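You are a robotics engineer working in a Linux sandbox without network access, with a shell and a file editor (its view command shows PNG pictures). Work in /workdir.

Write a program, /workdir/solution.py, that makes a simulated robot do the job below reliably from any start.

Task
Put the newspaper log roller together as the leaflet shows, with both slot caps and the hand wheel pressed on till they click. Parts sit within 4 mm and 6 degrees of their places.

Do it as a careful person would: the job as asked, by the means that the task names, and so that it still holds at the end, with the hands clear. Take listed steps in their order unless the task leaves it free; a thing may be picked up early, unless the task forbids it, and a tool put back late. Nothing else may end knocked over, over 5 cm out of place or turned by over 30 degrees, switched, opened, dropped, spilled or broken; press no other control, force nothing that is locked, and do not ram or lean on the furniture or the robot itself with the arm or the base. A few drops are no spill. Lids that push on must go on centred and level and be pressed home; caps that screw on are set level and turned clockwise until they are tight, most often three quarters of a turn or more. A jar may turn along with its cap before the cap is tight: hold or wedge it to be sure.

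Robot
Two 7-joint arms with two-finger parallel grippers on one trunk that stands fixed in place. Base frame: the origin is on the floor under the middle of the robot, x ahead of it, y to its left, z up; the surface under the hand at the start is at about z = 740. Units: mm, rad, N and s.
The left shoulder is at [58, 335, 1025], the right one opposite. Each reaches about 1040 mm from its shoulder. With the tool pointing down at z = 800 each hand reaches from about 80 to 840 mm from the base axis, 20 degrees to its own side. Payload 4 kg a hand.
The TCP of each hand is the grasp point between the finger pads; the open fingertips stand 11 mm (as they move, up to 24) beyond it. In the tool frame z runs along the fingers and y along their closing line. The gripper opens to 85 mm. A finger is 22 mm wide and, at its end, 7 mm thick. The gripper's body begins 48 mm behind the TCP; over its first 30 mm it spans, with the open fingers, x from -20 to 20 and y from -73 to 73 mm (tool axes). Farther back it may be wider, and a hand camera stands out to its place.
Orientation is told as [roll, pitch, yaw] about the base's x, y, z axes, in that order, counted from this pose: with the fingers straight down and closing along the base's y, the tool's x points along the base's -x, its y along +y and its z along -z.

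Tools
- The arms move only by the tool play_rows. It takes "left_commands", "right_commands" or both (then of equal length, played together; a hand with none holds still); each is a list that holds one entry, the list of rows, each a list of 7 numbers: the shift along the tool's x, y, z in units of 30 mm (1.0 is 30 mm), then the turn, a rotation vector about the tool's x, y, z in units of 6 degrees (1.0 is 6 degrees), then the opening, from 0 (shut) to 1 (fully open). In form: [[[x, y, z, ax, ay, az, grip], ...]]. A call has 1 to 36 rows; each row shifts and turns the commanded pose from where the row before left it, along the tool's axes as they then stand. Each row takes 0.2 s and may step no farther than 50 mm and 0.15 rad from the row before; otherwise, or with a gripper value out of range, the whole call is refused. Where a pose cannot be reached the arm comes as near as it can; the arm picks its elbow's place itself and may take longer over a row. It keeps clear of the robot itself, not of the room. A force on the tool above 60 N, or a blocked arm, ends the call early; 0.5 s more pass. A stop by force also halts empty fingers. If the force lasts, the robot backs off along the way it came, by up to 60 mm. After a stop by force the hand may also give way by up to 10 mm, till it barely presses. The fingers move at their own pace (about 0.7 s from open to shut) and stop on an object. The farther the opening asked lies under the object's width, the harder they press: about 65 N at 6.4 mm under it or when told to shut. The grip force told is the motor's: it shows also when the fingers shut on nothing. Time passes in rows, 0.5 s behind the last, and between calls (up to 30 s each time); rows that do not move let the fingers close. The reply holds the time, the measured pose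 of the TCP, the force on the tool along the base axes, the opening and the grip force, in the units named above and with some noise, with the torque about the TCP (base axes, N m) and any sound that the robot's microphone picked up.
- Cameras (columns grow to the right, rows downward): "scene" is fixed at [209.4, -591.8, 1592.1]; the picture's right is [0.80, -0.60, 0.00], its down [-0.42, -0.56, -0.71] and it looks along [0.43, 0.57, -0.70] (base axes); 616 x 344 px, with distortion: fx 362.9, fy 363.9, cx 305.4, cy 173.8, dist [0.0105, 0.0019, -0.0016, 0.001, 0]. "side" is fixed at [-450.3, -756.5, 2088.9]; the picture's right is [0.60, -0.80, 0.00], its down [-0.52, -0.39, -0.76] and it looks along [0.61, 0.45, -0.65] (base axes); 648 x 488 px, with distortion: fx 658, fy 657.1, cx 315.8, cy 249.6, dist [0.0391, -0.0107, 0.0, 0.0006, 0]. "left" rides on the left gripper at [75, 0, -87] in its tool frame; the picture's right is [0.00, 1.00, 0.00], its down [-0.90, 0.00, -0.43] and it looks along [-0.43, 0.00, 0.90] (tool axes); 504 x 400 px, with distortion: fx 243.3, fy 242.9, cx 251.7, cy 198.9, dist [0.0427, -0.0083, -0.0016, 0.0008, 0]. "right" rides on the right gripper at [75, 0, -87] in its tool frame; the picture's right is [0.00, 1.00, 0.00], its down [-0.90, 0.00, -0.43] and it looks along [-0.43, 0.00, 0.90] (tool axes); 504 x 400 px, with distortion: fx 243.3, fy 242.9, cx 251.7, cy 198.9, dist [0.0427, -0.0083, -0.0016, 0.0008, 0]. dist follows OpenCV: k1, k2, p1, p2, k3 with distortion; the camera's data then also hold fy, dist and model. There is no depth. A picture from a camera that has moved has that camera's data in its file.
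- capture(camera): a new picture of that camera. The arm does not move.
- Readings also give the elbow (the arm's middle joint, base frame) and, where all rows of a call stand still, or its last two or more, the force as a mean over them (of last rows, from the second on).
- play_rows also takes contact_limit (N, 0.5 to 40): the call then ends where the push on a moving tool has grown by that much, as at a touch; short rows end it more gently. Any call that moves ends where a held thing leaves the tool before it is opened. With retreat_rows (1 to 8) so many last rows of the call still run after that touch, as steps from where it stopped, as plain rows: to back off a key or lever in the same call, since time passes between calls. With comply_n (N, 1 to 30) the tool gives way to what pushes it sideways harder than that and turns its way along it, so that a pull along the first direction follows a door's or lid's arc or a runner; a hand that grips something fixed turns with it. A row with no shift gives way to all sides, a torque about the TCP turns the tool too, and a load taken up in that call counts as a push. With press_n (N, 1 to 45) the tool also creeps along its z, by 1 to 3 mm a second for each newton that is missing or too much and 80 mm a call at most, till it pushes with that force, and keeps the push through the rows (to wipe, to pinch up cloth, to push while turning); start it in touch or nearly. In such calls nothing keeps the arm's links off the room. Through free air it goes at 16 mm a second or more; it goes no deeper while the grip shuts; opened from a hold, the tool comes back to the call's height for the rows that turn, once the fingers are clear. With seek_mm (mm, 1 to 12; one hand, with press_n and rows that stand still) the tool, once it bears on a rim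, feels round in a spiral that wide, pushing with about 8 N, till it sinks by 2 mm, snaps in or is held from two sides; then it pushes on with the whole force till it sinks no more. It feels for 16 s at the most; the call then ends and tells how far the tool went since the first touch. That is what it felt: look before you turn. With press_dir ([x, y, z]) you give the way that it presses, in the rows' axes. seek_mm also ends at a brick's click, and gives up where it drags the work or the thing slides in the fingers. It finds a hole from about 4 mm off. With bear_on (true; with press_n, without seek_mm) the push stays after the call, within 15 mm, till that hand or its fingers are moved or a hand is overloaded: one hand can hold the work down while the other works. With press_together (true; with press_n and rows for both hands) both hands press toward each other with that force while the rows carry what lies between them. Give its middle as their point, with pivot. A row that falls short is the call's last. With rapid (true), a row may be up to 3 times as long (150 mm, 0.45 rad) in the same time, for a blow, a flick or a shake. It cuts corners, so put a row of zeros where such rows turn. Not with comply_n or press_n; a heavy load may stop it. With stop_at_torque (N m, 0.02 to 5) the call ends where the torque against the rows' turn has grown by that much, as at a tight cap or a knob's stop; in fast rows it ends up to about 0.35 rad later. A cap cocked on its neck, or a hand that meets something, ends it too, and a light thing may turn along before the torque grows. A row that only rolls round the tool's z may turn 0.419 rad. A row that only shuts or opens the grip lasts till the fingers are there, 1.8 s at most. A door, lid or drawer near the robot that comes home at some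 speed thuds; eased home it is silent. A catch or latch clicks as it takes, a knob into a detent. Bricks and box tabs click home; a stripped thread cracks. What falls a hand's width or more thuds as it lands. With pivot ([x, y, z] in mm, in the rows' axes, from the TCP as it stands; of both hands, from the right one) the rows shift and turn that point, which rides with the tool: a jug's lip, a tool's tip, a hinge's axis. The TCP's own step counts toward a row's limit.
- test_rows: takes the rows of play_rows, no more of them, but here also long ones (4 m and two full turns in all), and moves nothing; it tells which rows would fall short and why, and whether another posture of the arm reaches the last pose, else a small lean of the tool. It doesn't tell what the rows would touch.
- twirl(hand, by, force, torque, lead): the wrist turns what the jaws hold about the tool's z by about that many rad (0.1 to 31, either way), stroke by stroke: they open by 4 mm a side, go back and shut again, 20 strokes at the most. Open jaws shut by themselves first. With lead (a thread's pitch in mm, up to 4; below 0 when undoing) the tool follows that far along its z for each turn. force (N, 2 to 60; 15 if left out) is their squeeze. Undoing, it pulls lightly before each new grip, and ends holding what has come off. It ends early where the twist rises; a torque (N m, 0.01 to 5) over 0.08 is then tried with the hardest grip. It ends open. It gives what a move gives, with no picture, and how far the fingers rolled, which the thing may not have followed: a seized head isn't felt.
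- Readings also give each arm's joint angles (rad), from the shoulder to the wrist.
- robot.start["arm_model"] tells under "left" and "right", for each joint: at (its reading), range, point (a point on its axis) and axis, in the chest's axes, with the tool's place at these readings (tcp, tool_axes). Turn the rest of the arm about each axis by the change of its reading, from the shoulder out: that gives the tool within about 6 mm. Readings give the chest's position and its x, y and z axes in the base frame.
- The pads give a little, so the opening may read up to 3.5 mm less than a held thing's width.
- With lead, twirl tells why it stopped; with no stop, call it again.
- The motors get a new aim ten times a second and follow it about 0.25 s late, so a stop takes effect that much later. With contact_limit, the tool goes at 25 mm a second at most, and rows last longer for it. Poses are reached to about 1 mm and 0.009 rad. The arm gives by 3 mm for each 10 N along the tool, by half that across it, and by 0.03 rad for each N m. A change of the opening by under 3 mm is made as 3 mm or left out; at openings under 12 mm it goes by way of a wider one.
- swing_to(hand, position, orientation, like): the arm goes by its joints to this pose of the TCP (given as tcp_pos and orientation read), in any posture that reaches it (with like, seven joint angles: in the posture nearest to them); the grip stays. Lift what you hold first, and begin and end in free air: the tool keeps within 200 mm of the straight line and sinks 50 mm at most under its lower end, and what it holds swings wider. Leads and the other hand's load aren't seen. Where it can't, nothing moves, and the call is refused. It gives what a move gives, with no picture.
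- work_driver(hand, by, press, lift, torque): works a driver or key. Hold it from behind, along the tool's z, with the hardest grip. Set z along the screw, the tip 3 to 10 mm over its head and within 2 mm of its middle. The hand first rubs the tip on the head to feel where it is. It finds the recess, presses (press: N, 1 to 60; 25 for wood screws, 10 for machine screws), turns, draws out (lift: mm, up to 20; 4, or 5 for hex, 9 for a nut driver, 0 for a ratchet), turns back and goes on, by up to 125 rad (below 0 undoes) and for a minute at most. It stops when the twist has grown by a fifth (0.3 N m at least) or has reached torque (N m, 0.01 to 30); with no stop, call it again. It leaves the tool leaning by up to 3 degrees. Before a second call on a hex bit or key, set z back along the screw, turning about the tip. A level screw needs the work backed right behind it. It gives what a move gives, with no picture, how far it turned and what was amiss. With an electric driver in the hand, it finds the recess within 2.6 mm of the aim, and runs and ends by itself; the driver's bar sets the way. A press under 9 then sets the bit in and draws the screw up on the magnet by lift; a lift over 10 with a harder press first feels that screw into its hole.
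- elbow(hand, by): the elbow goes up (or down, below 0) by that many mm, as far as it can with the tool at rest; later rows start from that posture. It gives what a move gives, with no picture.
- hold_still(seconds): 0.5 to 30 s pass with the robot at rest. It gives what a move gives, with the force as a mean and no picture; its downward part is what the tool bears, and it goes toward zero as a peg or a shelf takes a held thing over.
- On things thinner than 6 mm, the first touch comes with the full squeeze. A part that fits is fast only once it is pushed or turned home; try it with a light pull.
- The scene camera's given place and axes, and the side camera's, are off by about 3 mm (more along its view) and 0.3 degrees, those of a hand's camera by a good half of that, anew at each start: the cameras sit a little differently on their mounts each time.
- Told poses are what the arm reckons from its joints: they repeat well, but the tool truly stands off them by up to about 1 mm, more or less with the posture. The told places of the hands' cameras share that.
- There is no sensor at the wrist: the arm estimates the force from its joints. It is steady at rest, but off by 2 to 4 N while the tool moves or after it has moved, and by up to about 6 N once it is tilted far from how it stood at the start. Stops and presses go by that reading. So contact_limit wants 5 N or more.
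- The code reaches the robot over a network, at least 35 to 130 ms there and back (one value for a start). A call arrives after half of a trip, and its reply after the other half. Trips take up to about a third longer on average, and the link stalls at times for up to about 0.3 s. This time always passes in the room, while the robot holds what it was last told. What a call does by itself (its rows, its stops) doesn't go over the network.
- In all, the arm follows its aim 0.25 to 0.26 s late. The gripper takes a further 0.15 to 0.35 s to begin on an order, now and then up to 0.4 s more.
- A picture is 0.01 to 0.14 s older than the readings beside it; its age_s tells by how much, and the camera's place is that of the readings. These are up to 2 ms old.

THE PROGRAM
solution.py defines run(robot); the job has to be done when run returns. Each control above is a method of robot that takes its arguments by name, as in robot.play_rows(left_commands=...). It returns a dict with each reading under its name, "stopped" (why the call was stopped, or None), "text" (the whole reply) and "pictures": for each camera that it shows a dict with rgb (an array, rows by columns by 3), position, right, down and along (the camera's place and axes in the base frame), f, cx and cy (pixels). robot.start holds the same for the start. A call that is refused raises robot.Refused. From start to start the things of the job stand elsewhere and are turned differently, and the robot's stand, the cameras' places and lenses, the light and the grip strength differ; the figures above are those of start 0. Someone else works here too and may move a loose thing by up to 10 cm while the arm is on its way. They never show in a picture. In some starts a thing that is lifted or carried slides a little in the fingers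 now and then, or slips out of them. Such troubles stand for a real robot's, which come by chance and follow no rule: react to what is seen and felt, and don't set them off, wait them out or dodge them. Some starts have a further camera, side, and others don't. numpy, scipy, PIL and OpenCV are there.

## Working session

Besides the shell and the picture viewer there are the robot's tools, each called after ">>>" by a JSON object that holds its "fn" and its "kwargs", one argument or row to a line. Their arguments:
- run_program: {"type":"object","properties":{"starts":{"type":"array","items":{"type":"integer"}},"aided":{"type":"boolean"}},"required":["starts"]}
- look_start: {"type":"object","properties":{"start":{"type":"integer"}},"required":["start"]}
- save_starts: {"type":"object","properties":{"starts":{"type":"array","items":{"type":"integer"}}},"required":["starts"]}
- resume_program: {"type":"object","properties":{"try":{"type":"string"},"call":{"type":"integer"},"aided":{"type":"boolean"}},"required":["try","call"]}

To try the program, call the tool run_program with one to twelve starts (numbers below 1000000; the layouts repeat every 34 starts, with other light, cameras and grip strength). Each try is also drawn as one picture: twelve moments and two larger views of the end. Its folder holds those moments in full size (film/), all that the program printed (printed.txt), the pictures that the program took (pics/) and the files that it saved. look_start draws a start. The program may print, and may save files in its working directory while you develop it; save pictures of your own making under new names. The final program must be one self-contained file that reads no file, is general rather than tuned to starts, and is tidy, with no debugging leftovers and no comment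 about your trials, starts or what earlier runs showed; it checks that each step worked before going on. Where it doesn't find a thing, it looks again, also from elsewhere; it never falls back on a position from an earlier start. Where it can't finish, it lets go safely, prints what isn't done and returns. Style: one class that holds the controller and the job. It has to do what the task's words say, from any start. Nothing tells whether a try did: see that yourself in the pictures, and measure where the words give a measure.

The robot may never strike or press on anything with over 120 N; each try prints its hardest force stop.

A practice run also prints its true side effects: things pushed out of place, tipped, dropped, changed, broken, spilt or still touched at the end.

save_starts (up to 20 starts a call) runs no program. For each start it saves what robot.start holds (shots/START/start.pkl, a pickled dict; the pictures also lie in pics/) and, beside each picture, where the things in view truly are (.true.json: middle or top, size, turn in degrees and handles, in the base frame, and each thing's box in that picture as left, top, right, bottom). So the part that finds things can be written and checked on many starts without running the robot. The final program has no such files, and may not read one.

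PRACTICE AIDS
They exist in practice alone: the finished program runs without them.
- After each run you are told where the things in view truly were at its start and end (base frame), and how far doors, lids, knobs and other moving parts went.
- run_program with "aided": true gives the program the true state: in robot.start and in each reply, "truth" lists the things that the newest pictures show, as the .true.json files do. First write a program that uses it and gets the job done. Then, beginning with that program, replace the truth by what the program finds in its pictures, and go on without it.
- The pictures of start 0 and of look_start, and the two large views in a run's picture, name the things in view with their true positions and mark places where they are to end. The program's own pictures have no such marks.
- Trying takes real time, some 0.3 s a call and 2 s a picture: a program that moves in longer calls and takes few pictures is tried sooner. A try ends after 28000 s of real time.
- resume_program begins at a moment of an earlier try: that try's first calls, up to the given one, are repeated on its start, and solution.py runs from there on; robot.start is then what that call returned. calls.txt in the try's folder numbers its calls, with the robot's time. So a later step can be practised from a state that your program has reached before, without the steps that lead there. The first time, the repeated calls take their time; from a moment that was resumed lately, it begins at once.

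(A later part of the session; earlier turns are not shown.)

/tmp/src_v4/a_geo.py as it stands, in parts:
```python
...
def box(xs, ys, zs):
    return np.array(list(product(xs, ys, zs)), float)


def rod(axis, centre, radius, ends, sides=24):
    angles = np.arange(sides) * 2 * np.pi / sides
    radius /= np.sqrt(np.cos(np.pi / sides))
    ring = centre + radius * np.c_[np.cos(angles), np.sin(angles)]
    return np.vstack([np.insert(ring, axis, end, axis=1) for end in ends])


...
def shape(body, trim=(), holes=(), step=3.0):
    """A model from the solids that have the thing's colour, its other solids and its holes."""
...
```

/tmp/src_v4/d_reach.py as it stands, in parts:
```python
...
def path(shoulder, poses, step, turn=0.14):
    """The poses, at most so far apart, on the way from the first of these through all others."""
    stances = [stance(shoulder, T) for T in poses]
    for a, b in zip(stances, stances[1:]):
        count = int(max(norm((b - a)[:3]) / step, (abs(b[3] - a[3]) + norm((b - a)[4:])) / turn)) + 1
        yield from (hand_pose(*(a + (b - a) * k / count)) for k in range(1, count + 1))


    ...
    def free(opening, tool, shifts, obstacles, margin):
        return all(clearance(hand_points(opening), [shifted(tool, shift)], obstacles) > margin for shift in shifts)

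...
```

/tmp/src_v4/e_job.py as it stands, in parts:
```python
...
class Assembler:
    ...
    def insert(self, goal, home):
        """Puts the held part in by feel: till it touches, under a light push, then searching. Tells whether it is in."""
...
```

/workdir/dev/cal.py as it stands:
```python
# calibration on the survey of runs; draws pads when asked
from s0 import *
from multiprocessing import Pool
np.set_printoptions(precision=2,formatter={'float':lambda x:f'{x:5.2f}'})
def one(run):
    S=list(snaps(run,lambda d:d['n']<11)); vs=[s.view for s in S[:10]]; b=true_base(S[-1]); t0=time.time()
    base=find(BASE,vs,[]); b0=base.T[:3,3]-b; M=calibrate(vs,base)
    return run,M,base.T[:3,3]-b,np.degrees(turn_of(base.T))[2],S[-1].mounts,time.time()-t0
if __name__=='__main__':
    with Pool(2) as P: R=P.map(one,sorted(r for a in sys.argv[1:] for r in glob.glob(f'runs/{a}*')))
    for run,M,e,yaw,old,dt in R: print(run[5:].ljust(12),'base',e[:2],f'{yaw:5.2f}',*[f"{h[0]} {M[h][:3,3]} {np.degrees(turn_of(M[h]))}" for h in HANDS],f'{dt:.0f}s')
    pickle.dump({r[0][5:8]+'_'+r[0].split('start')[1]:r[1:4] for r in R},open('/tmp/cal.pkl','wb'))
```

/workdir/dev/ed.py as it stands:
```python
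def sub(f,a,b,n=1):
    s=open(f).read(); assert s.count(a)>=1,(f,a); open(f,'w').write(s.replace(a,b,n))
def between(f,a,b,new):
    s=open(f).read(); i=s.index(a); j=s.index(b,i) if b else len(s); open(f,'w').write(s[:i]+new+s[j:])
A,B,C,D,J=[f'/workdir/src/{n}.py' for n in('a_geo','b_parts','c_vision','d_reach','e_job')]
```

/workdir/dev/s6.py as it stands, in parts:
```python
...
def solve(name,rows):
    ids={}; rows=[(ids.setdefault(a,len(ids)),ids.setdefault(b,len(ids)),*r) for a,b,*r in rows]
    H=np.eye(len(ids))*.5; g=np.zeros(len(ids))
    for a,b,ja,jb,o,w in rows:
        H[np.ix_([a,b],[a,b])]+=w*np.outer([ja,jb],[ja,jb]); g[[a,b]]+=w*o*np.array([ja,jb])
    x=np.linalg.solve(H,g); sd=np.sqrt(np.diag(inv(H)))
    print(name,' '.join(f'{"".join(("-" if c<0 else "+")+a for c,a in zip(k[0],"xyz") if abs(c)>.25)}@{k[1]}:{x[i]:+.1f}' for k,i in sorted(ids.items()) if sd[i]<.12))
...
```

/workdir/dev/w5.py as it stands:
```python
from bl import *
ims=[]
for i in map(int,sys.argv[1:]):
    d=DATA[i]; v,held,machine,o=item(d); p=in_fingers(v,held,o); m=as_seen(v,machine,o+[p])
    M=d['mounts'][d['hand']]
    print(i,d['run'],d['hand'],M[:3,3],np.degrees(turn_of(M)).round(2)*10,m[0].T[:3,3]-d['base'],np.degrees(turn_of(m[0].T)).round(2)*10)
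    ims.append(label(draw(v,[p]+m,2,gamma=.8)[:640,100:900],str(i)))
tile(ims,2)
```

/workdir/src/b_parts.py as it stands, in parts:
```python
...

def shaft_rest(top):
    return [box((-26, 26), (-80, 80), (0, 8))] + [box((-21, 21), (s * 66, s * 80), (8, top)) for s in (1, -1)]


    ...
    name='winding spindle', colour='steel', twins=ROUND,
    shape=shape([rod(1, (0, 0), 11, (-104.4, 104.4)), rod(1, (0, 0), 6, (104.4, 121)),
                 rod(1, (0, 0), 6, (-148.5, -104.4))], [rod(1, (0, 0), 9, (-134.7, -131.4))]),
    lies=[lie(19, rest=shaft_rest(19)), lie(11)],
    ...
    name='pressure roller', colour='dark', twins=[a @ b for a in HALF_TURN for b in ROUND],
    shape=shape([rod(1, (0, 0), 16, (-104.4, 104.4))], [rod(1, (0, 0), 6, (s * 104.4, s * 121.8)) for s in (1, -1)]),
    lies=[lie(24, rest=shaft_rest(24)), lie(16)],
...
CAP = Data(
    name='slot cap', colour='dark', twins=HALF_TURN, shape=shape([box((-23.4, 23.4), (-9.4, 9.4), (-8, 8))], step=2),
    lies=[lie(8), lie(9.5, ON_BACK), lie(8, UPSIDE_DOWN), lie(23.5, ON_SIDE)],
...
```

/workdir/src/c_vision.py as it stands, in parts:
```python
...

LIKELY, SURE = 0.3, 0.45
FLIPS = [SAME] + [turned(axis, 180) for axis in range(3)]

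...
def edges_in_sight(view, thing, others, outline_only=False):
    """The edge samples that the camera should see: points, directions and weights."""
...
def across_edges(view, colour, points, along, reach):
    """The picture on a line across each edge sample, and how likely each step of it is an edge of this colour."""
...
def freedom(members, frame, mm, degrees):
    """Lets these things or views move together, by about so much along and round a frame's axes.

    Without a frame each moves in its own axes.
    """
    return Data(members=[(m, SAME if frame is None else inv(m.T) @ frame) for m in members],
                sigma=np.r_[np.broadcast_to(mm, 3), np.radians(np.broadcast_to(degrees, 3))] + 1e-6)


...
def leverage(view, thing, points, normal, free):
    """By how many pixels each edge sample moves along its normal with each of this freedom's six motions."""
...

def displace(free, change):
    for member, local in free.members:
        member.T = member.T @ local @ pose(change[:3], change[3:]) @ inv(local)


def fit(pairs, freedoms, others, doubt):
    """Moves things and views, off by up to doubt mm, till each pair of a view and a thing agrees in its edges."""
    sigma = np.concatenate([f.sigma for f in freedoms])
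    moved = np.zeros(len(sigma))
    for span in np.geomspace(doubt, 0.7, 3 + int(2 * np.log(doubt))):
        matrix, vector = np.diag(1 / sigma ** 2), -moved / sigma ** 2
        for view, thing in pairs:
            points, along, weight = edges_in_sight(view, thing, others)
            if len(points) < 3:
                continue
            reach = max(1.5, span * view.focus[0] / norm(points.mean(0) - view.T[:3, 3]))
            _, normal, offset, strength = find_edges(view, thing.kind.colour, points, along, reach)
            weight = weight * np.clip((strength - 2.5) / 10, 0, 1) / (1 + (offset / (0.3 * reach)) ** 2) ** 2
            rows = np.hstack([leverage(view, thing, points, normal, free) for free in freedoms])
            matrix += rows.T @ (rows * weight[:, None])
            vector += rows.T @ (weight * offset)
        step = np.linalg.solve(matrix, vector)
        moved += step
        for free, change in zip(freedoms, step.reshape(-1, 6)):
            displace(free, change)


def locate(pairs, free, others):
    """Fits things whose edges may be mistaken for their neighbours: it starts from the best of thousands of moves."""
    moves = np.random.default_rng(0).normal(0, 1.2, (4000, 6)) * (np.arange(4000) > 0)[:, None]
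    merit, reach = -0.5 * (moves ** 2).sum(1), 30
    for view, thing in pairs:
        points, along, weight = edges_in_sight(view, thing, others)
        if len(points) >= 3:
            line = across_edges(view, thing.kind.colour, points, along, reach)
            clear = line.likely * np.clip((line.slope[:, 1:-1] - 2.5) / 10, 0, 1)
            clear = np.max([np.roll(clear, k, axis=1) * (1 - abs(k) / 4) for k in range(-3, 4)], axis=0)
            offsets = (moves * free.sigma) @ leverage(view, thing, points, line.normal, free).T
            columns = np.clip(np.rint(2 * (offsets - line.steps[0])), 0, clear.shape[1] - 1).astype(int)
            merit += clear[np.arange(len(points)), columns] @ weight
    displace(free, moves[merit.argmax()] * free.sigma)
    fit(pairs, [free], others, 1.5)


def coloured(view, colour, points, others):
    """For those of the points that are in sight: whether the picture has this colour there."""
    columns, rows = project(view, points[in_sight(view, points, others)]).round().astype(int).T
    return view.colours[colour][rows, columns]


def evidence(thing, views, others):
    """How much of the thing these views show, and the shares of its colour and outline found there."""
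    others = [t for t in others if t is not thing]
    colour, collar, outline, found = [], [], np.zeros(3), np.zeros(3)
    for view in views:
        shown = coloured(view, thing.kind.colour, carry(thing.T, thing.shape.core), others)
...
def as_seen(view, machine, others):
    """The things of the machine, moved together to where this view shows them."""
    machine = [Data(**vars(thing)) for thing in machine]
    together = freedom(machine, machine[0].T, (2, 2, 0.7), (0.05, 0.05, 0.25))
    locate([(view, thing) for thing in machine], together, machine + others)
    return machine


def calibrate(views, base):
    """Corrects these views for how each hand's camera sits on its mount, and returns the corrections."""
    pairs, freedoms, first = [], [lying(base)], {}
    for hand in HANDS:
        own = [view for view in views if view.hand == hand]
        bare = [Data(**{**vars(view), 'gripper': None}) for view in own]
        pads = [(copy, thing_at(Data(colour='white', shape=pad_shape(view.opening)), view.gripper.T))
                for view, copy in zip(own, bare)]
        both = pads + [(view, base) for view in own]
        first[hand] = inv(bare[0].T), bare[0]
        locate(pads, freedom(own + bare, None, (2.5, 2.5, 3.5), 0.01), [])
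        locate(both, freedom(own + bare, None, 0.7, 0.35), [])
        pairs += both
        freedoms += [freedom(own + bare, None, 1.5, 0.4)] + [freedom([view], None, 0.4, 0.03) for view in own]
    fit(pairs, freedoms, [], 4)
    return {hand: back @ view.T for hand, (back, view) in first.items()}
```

View /workdir/view/a.png

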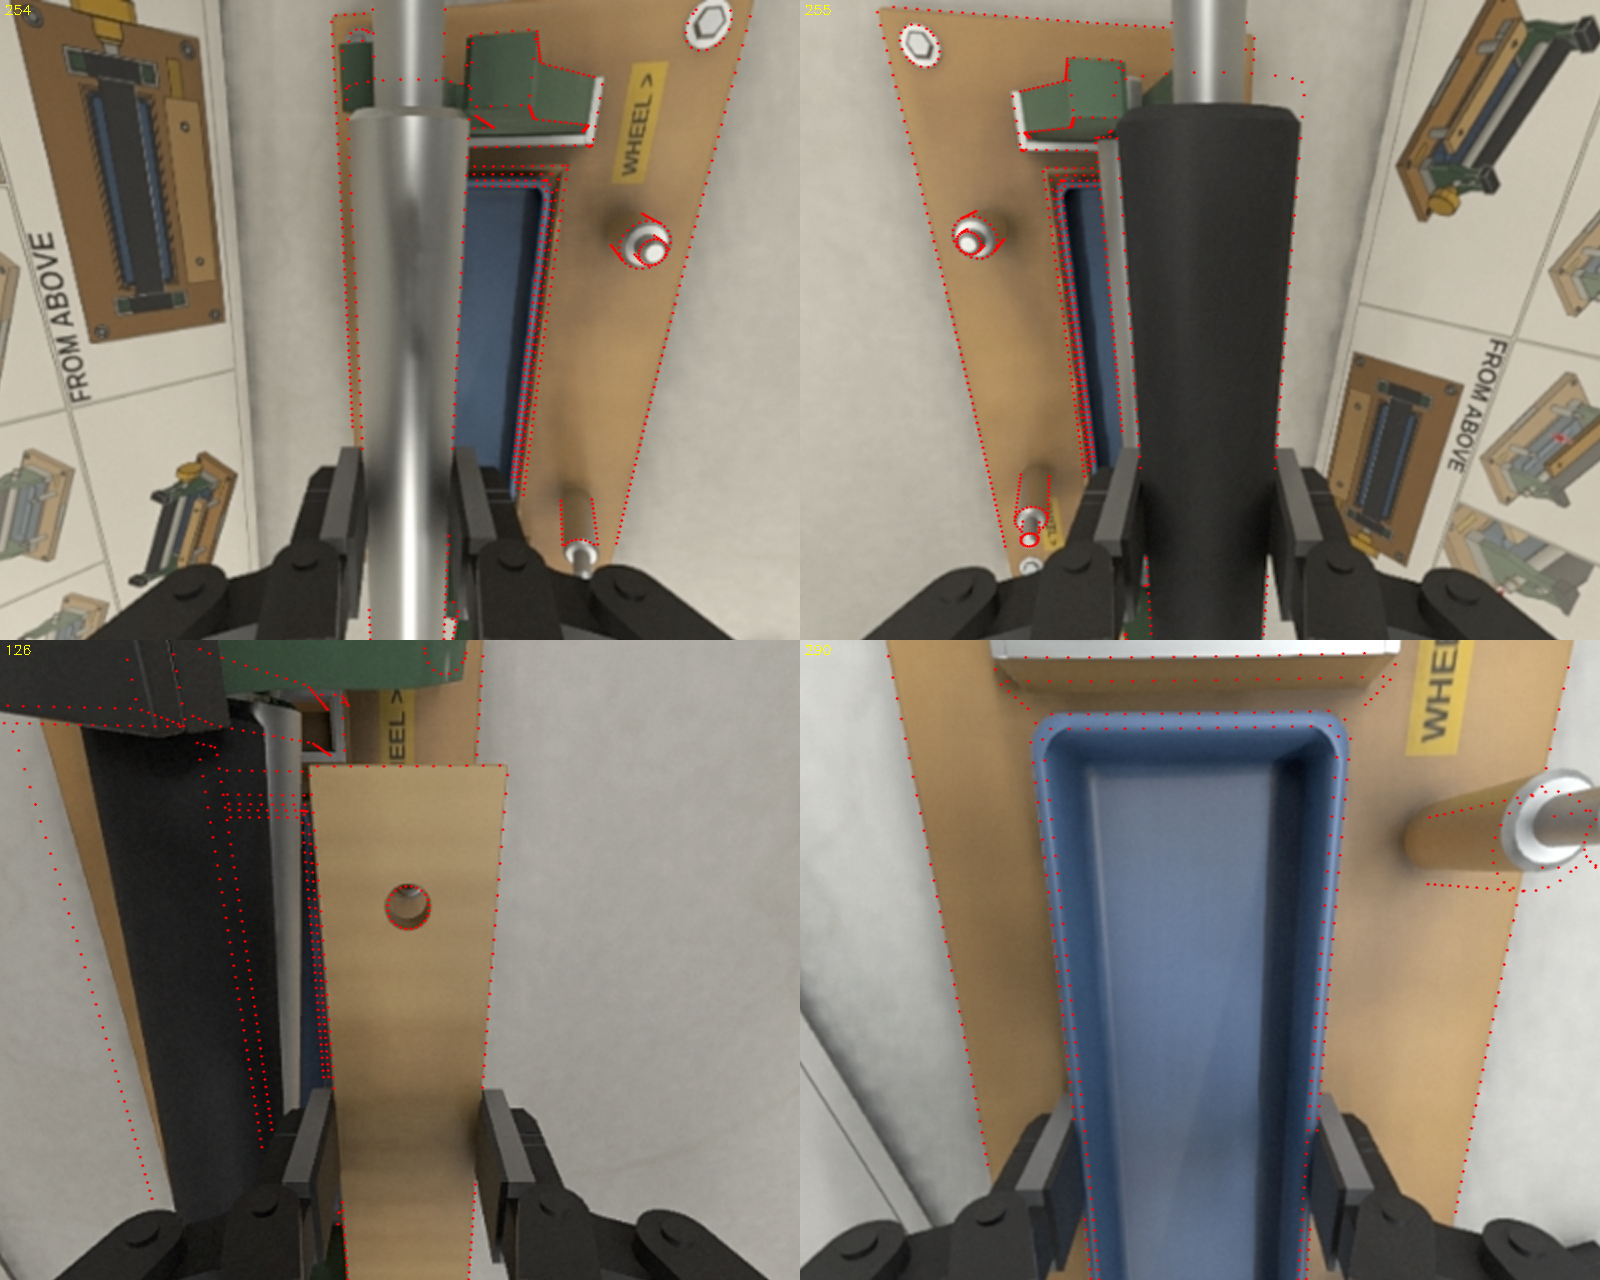

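```bash
cd /workdir && python3 - <<'E'
import sys; sys.path.insert(0,'dev')
from ed import *
between(C,"def locate(","def coloured",'''def locate(pairs, free, others):
    """Fits things whose edges may be mistaken for their neighbours, starting from the best of thousands of moves."""
    lines = []
    for view, thing in pairs:
        points, along, weight = edges_in_sight(view, thing, others)
        if len(points) >= 3:
            line = across_edges(view, thing.kind.colour, points, along, 30)
            clear = weight[:, None] * line.likely * np.clip((line.slope[:, 1:-1] - 2.5) / 10, 0, 1)
            clear = np.max([np.roll(clear, k, axis=1) * (1 - abs(k) / 4) for k in range(-3, 4)], axis=0)
            lines.append((clear, 2 * leverage(view, thing, points, line.normal, free) * free.sigma))

    def ranked(moves):
        merit = -PRIOR * (moves ** 2).sum(1)
        for clear, lever in lines:
            columns = np.clip(np.rint(moves @ lever.T + clear.shape[1] // 2), 0, clear.shape[1] - 1).astype(int)
            merit += clear[np.arange(len(clear)), columns].sum(1)
        return moves[np.argsort(-merit)]

    rng = np.random.default_rng(0)
    moves = rng.normal(0, 1.2, (1500, 6))
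    for _ in range(6):
        moves = np.repeat(ranked(moves)[:15], 30, axis=0)
        moves += rng.normal(0, 1.5, moves.shape) * rng.random((len(moves), 1)) * (rng.random(moves.shape) < 0.3)
    displace(free, ranked(moves)[0] * free.sigma)
    fit(pairs, [free], others, 1.2)


''')
sub(C,"LIKELY, SURE = 0.3, 0.45","LIKELY, SURE = 0.3, 0.45\nimport os; PRIOR = float(os.environ.get('PRIOR', 1)) #dbg")
sub(C,"(2, 2, 0.7), (0.05, 0.05, 0.25)","(1.3, 1.3, 0.7), (0.05, 0.05, 0.2)")
sub(C,"freedom(own + bare, None, 1.5, 0.4)]","freedom(own + bare, None, 1.5, 0.2)]")
sub(B,"def shaft_rest","""def barrel(radius):
    return np.vstack([rod(1, (0, 0), radius, (-103.5, 103.5)), rod(1, (0, 0), radius - 1.5, (-105, 105))])


def shaft_rest""")
sub(B,"""[rod(1, (0, 0), 11, (-104.4, 104.4)), rod(1, (0, 0), 6, (104.4, 121)),
                 rod(1, (0, 0), 6, (-148.5, -104.4))], [""","""[barrel(11), rod(1, (0, 0), 6, (105, 121)), rod(1, (0, 0), 6, (-148.5, -105))],
                [""")
sub(B,"[rod(1, (0, 0), 16, (-104.4, 104.4))], [rod(1, (0, 0), 6, (s * 104.4, s * 121.8))","[barrel(16)], [rod(1, (0, 0), 6, (s * 105, s * 121.8))")
E
python3 dev/cal.py 019 020; python3 dev/bl.py; PRIOR=3 python3 dev/bl.py
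```

```text
019_start10  base [-0.35  0.06] -0.02 l [ 0.46 -0.68 -2.88] [-0.10 -0.21  0.23] r [-1.61 -1.73  0.54] [-0.04  0.15 -0.01] 23s
019_start11  base [ 1.31  0.29] -0.08 l [-0.13  2.63  0.21] [ 0.12  0.12 -0.21] r [ 1.94  1.19 -0.38] [ 0.32  0.21  0.17] 22s
019_start12  base [ 0.16  1.08]  0.02 l [-0.36  0.40 -0.92] [ 0.08 -0.03  0.07] r [-0.23  0.08 -0.49] [ 0.18  0.00 -0.07] 23s
019_start6   base [ 0.36  2.37] -0.04 l [ 1.17  1.81 -0.09] [ 0.48 -0.32  0.15] r [ 1.04  1.54 -0.60] [ 0.14 -0.13 -0.08] 23s
020_start13  base [-1.13  0.77]  0.03 l [ 0.30 -1.71 -2.13] [-0.34 -0.00  0.00] r [ 0.09 -2.29 -0.16] [-0.05  0.03 -0.28] 25s
020_start14  base [ 0.67  0.46]  0.10 l [-0.39 -0.54 -1.67] [-0.03 -0.22  0.22] r [-0.85  0.12 -3.02] [ 0.27  0.05 -0.13] 23s
020_start15  base [ 1.30  1.11] -0.06 l [ 2.06  1.00 -3.42] [-0.07 -0.15 -0.01] r [ 2.62  1.51  0.60] [ 0.28 -0.31 -0.22] 24s
020_start16  base [ 0.49  1.18] -0.00 l [ 0.08  2.06 -3.81] [ 0.04 -0.04  0.05] r [ 1.62  1.03  0.67] [ 0.26 -0.05 -0.17] 22s
020_start17  base [ 0.09 -0.28]  0.03 l [-0.15 -1.09 -3.95] [ 0.35  0.51 -0.03] r [-1.31 -0.06  0.19] [ 0.04  0.10 -0.07] 21s
020_start18  base [ 0.60  0.33]  0.04 l [-2.89 -1.58 -0.19] [ 0.12 -0.01 -0.03] r [-1.55  0.37 -1.04] [ 0.13  0.08 -0.13] 21s
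020_start19  base [ 0.48  0.15] -0.17 l [-0.37  0.80  0.06] [-0.35 -0.31  0.10] r [ 0.85 -0.93 -1.33] [ 0.05 -0.04  0.09] 23s
020_start20  base [ 0.54 -0.07]  0.02 l [-0.67  1.41 -3.28] [-0.07  0.03 -0.35] r [-0.54  0.12 -0.11] [ 0.13 -0.14 -0.04] 22s
020_start21  base [ 2.18  0.35]  0.09 l [ 1.76  0.35 -3.98] [-0.09  0.26 -0.01] r [ 0.54  2.59 -1.86] [ 0.30 -0.01 -0.06] 12s
020_start22  base [ 1.31  1.49]  0.09 l [ 1.82 -1.15 -2.55] [ 0.03 -0.22  0.03] r [-0.67  2.23  0.25] [ 0.35 -0.03 -0.15] 12s
 trough n33 rel [-0.2 -0.1  1.5]+-[0.6 0.7 1. ] own [ 0.  -0.3  1. ]+-[0.8 0.9 1. ] slide [-0.9  0.1  0.6]+-[1.1 0.6 1.8] >1.5:0.12 0.62s
      2 63=019_11:[2,0,4] 290=020_22:[0,-3,2]
e cheek n67 rel [-0.2 -0.5  0.9]+-[1.8 0.6 1.7] own [-0.   0.2  0.8]+-[1.8 0.7 1.7] slide [-0.5  0.2  0.4]+-[2.1 0.7 4.4] >1.5:0.16 0.26s
      16 113=020_14:[0,0,7] 207=020_18:[1,-1,-5] 208=020_18:[-2,-2,-4] 209=020_18:[-1,-1,-4] 210=020_18:[-1,-1,-4] 211=020_18:[-6,-1,1]t7/1 212=020_18:[-8,-1,3] 213=020_18:[-8,0,1] 214=020_18:[-8,-2,1] 296=020_22:[0,0,4] 299=020_22:[7,-1,0]t9/0 300=020_22:[9,0,-2]t11/2 301=020_22:[12,-2,-3]t16/1 302=020_22:[14,-1,-2]t16/1
d wheel n21 rel [0.1 0.  0.4]+-[0.3 0.6 0.9] own [0.1 0.5 0.5]+-[0.4 0.9 0.7] slide [0.3 0.1 0.1]+-[0.6 0.3 0.3] >1.5:0.10 0.21s
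      0 
 roller n25 rel [ 0.1 -1.   1. ]+-[0.4 0.5 0.4] own [-0.1  0.2  1. ]+-[0.7 0.9 0.5] slide [-0.7  0.2  0.6]+-[0.6 0.3 0.3] >1.5:0.12 0.26s
      2 15=019_10:[0,-1,6] 16=019_10:[-1,-1,5]
spindle n30 rel [-0.1 -3.5  0.7]+-[0.5 5.6 1. ] own [-0.4 -3.8  0.8]+-[0.8 5.4 0.9] slide [-0.1 -0.2  0.7]+-[5.9 0.4 2.3] >1.5:0.30 0.28s
      6 7=019_10:[0,-15,1] 8=019_10:[1,-15,1] 9=019_10:[-1,-14,1] 10=019_10:[0,-15,1] 11=019_10:[0,-14,3] 12=019_10:[0,-14,2]
d board n15 rel [ 0.  -0.1 -0.4]+-[0.4 0.7 0.3] own [ 0.2 -0.3 -0.1]+-[0.8 0.9 0.3] slide [-0.6  0.3  0.4]+-[1.4 0.3 0.5] >1.5:0.07 0.44s
      1 286=020_21:[-1,3,2]t4/4
lot cap n45 rel [-0.7 -0.4 -0.9]+-[0.8 0.5 0.9] own [-0.4 -0.1 -0.8]+-[0.7 0.8 1. ] slide [-0.3 -0.1  0.3]+-[0.9 0.7 0.6] >1.5:0.24 0.14s
      0 
 trough n33 rel [-0.1 -0.4  1. ]+-[0.7 1.2 1.5] own [ 0.2 -0.2  0.5]+-[0.7 1.  1.6] slide [-0.9  0.1  0.6]+-[1.1 0.6 1.8] >1.5:0.18 0.61s
      4 288=020_22:[-2,-3,0] 289=020_22:[-1,-3,1] 290=020_22:[0,-3,2] 291=020_22:[-1,-3,2]
e cheek n67 rel [-0.2 -0.5  0.7]+-[1.5 0.6 1.9] own [0.  0.2 0.6]+-[1.5 0.7 1.8] slide [-0.5  0.2  0.4]+-[2.1 0.7 4.4] >1.5:0.13 0.26s
      16 112=020_14:[2,0,4] 113=020_14:[1,0,7] 207=020_18:[1,-1,-5] 208=020_18:[-2,-2,-5] 209=020_18:[-1,-1,-5] 210=020_18:[-1,-1,-5] 211=020_18:[-6,-1,1]t7/1 212=020_18:[-5,-1,2] 213=020_18:[-7,0,1] 214=020_18:[-7,-2,1] 299=020_22:[7,-1,1]t9/0 300=020_22:[9,0,-2]t11/2 301=020_22:[12,-2,-4]t16/1 302=020_22:[13,-1,-2]t16/1
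d wheel n21 rel [0.1 0.  0.3]+-[0.6 0.5 0.5] own [0.1 0.5 0.5]+-[0.3 0.8 0.4] slide [0.3 0.1 0.1]+-[0.6 0.3 0.3] >1.5:0.05 0.19s
      0 
 roller n25 rel [ 0.1 -0.9  1. ]+-[0.4 0.7 0.4] own [-0.1  0.2  1. ]+-[0.7 0.8 0.4] slide [-0.7  0.2  0.6]+-[0.6 0.3 0.3] >1.5:0.20 0.28s
      2 15=019_10:[0,-1,5] 16=019_10:[-1,-1,4]
spindle n30 rel [-0.  -3.5  0.5]+-[0.5 5.7 1.3] own [-0.4 -3.8  0.6]+-[0.8 5.5 1.2] slide [-0.1 -0.2  0.7]+-[5.9 0.4 2.3] >1.5:0.27 0.32s
      6 7=019_10:[0,-15,0] 8=019_10:[1,-15,1] 9=019_10:[-1,-14,1] 10=019_10:[0,-16,1] 11=019_10:[0,-15,3] 12=019_10:[0,-15,1]
d board n15 rel [ 0.   0.5 -0.4]+-[0.4 1.7 0.4] own [ 0.2  0.3 -0.1]+-[0.7 1.4 0.4] slide [-0.6  0.3  0.4]+-[1.4 0.3 0.5] >1.5:0.20 0.45s
      5 201=020_17:[0,4,0] 202=020_17:[1,5,0] 285=020_21:[0,0,5]t4/4 286=020_21:[0,1,4]t4/0 287=020_21:[0,-1,6]t4/4
lot cap n45 rel [-0.5 -0.4 -0.5]+-[0.7 0.5 0.7] own [-0.1 -0.1 -0.4]+-[0.6 0.8 0.7] slide [-0.3 -0.1  0.3]+-[0.9 0.7 0.6] >1.5:0.13 0.15s
      0 
```

```bash
cd /workdir && python3 - <<'E'
import sys; sys.path.insert(0,'dev')
from ed import *
sub(C,"for m in members],\n","for m in members], moved=np.zeros(6),\n")
sub(C,"def displace(free, change):\n","def displace(free, change):\n    free.moved += change\n")
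sub(C,"    moved = np.zeros(len(sigma))\n","")
sub(C,"-moved / sigma ** 2","-np.concatenate([f.moved for f in freedoms]) / sigma ** 2")
sub(C,"""        step = np.linalg.solve(matrix, vector)
        moved += step
        for free, change in zip(freedoms, step.reshape(-1, 6)):""","""        for free, change in zip(freedoms, np.linalg.solve(matrix, vector).reshape(-1, 6)):""")
sub(C,"\nimport os; PRIOR = float(os.environ.get('PRIOR', 1)) #dbg","")
sub(C,"-PRIOR * (moves","-(moves")
between(C,"        locate(pads, freedom","    fit(pairs, freedoms, [], 4)","""        shift, tilt = freedom(own + bare, None, (2.5, 2.5, 3.5), 0), freedom(own + bare, None, 0.7, 0.25)
        locate(pads, shift, [])
        locate(both, tilt, [])
        pairs += both
        freedoms += [shift, tilt] + [freedom([view], None, 0.4, 0.03) for view in own]
""")
sub(B,"box((-23.4, 23.4), (-9.4, 9.4), (-8, 8))","box((-23.2, 23.2), (-9.3, 9.3), (-7.9, 7.9))")
E
python3 dev/cal.py 019 020 | cut -c1-130; python3 dev/bl.py
```

```text
019_start10  base [-0.27  0.08] -0.02 l [ 0.43 -0.65 -2.89] [-0.09 -0.21  0.21] r [-1.60 -1.68  0.53] [-0.02  0.15 -0.01] 25s
019_start11  base [ 1.11  0.39] -0.09 l [-0.06  2.57  0.21] [ 0.09  0.09 -0.19] r [ 2.01  1.09 -0.33] [ 0.27  0.18  0.17] 25s
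019_start12  base [ 0.08  1.11]  0.02 l [-0.34  0.39 -0.94] [ 0.07 -0.04  0.07] r [-0.20  0.04 -0.50] [ 0.16 -0.01 -0.07] 23s
019_start6   base [ 0.20  2.17] -0.03 l [ 1.06  1.70 -0.04] [ 0.42 -0.27  0.14] r [ 0.85  1.38 -0.72] [ 0.09 -0.07 -0.07] 23s
020_start13  base [-0.91  0.72]  0.02 l [ 0.29 -1.57 -2.17] [-0.27  0.00  0.01] r [ 0.04 -2.16 -0.15] [-0.00  0.04 -0.26] 25s
020_start14  base [ 0.57  0.47]  0.08 l [-0.57 -0.52 -1.35] [-0.03 -0.17  0.21] r [-0.76 -0.05 -2.97] [ 0.20  0.02 -0.11] 24s
020_start15  base [ 1.16  0.89] -0.06 l [ 1.97  0.94 -3.40] [-0.10 -0.11  0.00] r [ 2.53  1.42  0.57] [ 0.24 -0.26 -0.21] 24s
020_start16  base [ 0.36  1.04] -0.01 l [ 0.04  2.01 -3.79] [ 0.02 -0.02  0.06] r [ 1.56  0.94  0.69] [ 0.22 -0.02 -0.17] 23s
020_start17  base [ 0.02 -0.13]  0.04 l [-0.08 -1.16 -3.94] [ 0.31  0.48 -0.03] r [-1.25 -0.04  0.18] [ 0.05  0.08 -0.08] 23s
020_start18  base [ 0.47  0.37]  0.03 l [-2.85 -1.65 -0.23] [ 0.09 -0.03 -0.03] r [-1.48  0.28 -0.99] [ 0.09  0.05 -0.11] 23s
020_start19  base [ 0.60  0.07] -0.16 l [-0.43  0.84  0.07] [-0.32 -0.28  0.09] r [ 0.80 -0.88 -1.36] [ 0.07 -0.02  0.08] 24s
020_start20  base [ 0.49 -0.15]  0.01 l [-0.67  1.40 -3.27] [-0.08  0.04 -0.33] r [-0.58  0.08 -0.11] [ 0.12 -0.12 -0.03] 24s
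020_start21  base [ 2.04  0.35]  0.08 l [ 1.77  0.30 -3.98] [-0.11  0.26  0.00] r [ 0.54  2.48 -1.83] [ 0.25 -0.00 -0.06] 12s
020_start22  base [ 1.13  1.18]  0.08 l [ 1.72 -1.18 -2.46] [ 0.02 -0.17  0.06] r [-0.78  2.07  0.29] [ 0.28  0.04 -0.13] 12s
 trough n33 rel [-0.2 -0.   1.5]+-[0.6 0.4 1. ] own [ 0.1 -0.2  0.9]+-[0.7 1.  1. ] slide [-0.9  0.1  0.6]+-[1.1 0.6 1.8] >1.5:0.03 0.60s
      0 
e cheek n67 rel [-0.3 -0.5  0.8]+-[1.8 0.6 1.8] own [-0.   0.2  0.7]+-[1.8 0.7 1.7] slide [-0.5  0.2  0.4]+-[2.1 0.7 4.4] >1.5:0.10 0.25s
      15 112=020_14:[2,0,4] 185=020_17:[-1,0,7] 207=020_18:[1,-1,-5] 209=020_18:[-1,-1,-5] 210=020_18:[-1,0,-5] 211=020_18:[-6,-1,1]t7/1 212=020_18:[-8,-1,2] 213=020_18:[-8,0,1] 214=020_18:[-8,-1,1] 299=020_22:[8,-1,1]t9/0 300=020_22:[10,0,-2]t11/2 301=020_22:[13,-1,-3]t16/1 302=020_22:[13,-1,-2]t16/1 303=020_22:[13,-1,-3]t15/1
d wheel n21 rel [0.2 0.  0.3]+-[0.3 0.4 0.5] own [0.1 0.5 0.5]+-[0.3 0.9 0.5] slide [0.3 0.1 0.1]+-[0.6 0.3 0.3] >1.5:0.00 0.19s
      0 
 roller n25 rel [ 0.1 -0.8  0.8]+-[0.4 0.5 0.4] own [-0.1  0.3  0.8]+-[0.7 0.9 0.4] slide [-0.7  0.2  0.6]+-[0.6 0.3 0.3] >1.5:0.12 0.27s
      2 15=019_10:[0,0,5] 16=019_10:[-1,-1,5]
spindle n30 rel [-0.  -3.5  0.2]+-[0.5 5.6 1.2] own [-0.3 -3.9  0.4]+-[0.8 5.3 1.2] slide [-0.1 -0.2  0.7]+-[5.9 0.4 2.3] >1.5:0.27 0.30s
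      6 7=019_10:[0,-15,0] 8=019_10:[1,-14,0] 9=019_10:[-1,-14,1] 10=019_10:[0,-15,1] 11=019_10:[1,-14,3] 12=019_10:[0,-15,1]
d board n15 rel [ 0.1 -0.2 -0.4]+-[0.4 0.6 0.3] own [ 0.2 -0.3 -0.1]+-[0.7 0.8 0.3] slide [-0.6  0.3  0.4]+-[1.4 0.3 0.5] >1.5:0.07 0.43s
      4 284=020_21:[-1,4,2]t4/4 285=020_21:[0,3,1]t4/0 286=020_21:[-1,3,1]t4/4 287=020_21:[0,3,1]t4/4
lot cap n45 rel [-0.1 -0.4  0.2]+-[0.7 0.6 0.8] own [ 0.3 -0.2  0.3]+-[0.7 0.9 0.9] slide [-0.3 -0.1  0.3]+-[0.9 0.7 0.6] >1.5:0.09 0.12s
      2 121=020_14:[0,-3,0] 280=020_21:[-3,0,-3]
```

```bash
cd /workdir && python3 dev/w5.py 7 121 280 284; grep -n -i -B1 -A6 spindle runs/019_start10/trace.txt | cut -c1-220 | sed -n 1,40p
```

```text
7 019_10 right [-1.6 -1.7  0.5] [-0.2  1.5 -0.1] [-0.6  0.2  0.2] [-0.1 -0.1 -0.7]
121 020_14 right [-0.8 -0.  -3. ] [ 2.   0.2 -1.1] [-0.8 -0.7 -0.6] [-0.2  0.1  3.5]
280 020_21 right [ 0.5  2.5 -1.8] [ 2.5 -0.  -0.6] [ 1.1  0.1 -1. ] [ 0.  -0.1  1.4]
284 020_21 left [ 1.8  0.3 -4. ] [-1.1  2.6  0. ] [ 0.3  0.  -0.4] [0.1 0.1 0.4]
21-
22:  166 winding spindle right 1.8 22 48 [  0. -20.  15.] [ 0.  0. -1.] 1 
23:   seen 0.63 0.78 [0.9 0. ]   seen 0.66 0.73 [0.3 0. ] DROPPED winding spindle 15 17 [686. -19. 936.]
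24:the winding spindle has left the fingers; looking again
25- TROUBLE 192.4 None None 35.6 95
26-found [('wheel', [737.0, -398.0, 772.0], 0, 0.79), ('oller', [690.0, -272.0, 764.0], 0, 0.87), ('board', [509.0, 432.0, 746.0], 0, 0.93), ('t cap', [505.0, 265.0, 748.0], 0, 0.92), ('t cap', [518.0, -82.0, 748.0], 0, 
27-
28:  266 winding spindle right 1.6 22 48 [  0.   5. -15.] [0.   0.31 0.95] 1 
29-   seen 0.52 0.74 [6. 4.]   seen 0.56 0.77 [1.3 3.5]
30-   load [ 0.5 -0.6  0.2] [ 0.1 -0.   0.2] 0.69 drift [-0.4  0.3  0.3]
31-   load [ 0.1 -0.9  1.2] [0.2 0.  0.2] 0.7 drift [-0.6  0.4  0.1]
32-   inserted True [ 0.2  0.7 64.6] [-2.3, -1.5, 0.8] None
33-   pushed [ 0.4  1.1 64.7] [-4.0, -1.7, 7.5] None 
34-   sought [-0.3 -2.8 64.4] [-2.9, -1.0, 7.2] None 
--
46-   sought [-0.1  1.2 66.6] [-1.9, -1.9, 6.9] None 
47:the winding spindle does not go home; looking again
48- TROUBLE 370.9 None None 21.6 164
49-found [('wheel', [738.0, -397.0, 772.0], 0, 0.84), ('oller', [690.0, -272.0, 764.0], 0, 0.89), ('board', [509.0, 432.0, 746.0], 0, 0.91), ('t cap', [505.0, 265.0, 748.0], 0, 0.92), ('t cap', [518.0, -82.0, 748.0], 0, 
50-
51:  450 winding spindle right 1.5 22 48 [ 0.  5. 15.] [ 0.    0.31 -0.95] 1 
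52-   seen 0.67 0.95 [2.  1.2]   seen 0.72 0.92 [0.2 0.3]
53-   load [ 0.2 -0.2 -0.6] [ 0.1  0.  -0.1] 0.81 drift [-0.7  0.4  0.3]
54-   load [ 0.5 -0.9  0.5] [0.1 0.1 0.4] 0.87 drift [-0.9  0.5  0.2]
55-   inserted True [ 0.6  0.6 -0.8] [-0.4, -0.8, -1.7] None
56-
57-  492 pressure roller right 1.0 32 58 [  0. -20. -11.] [0. 0. 1.] 1 
```

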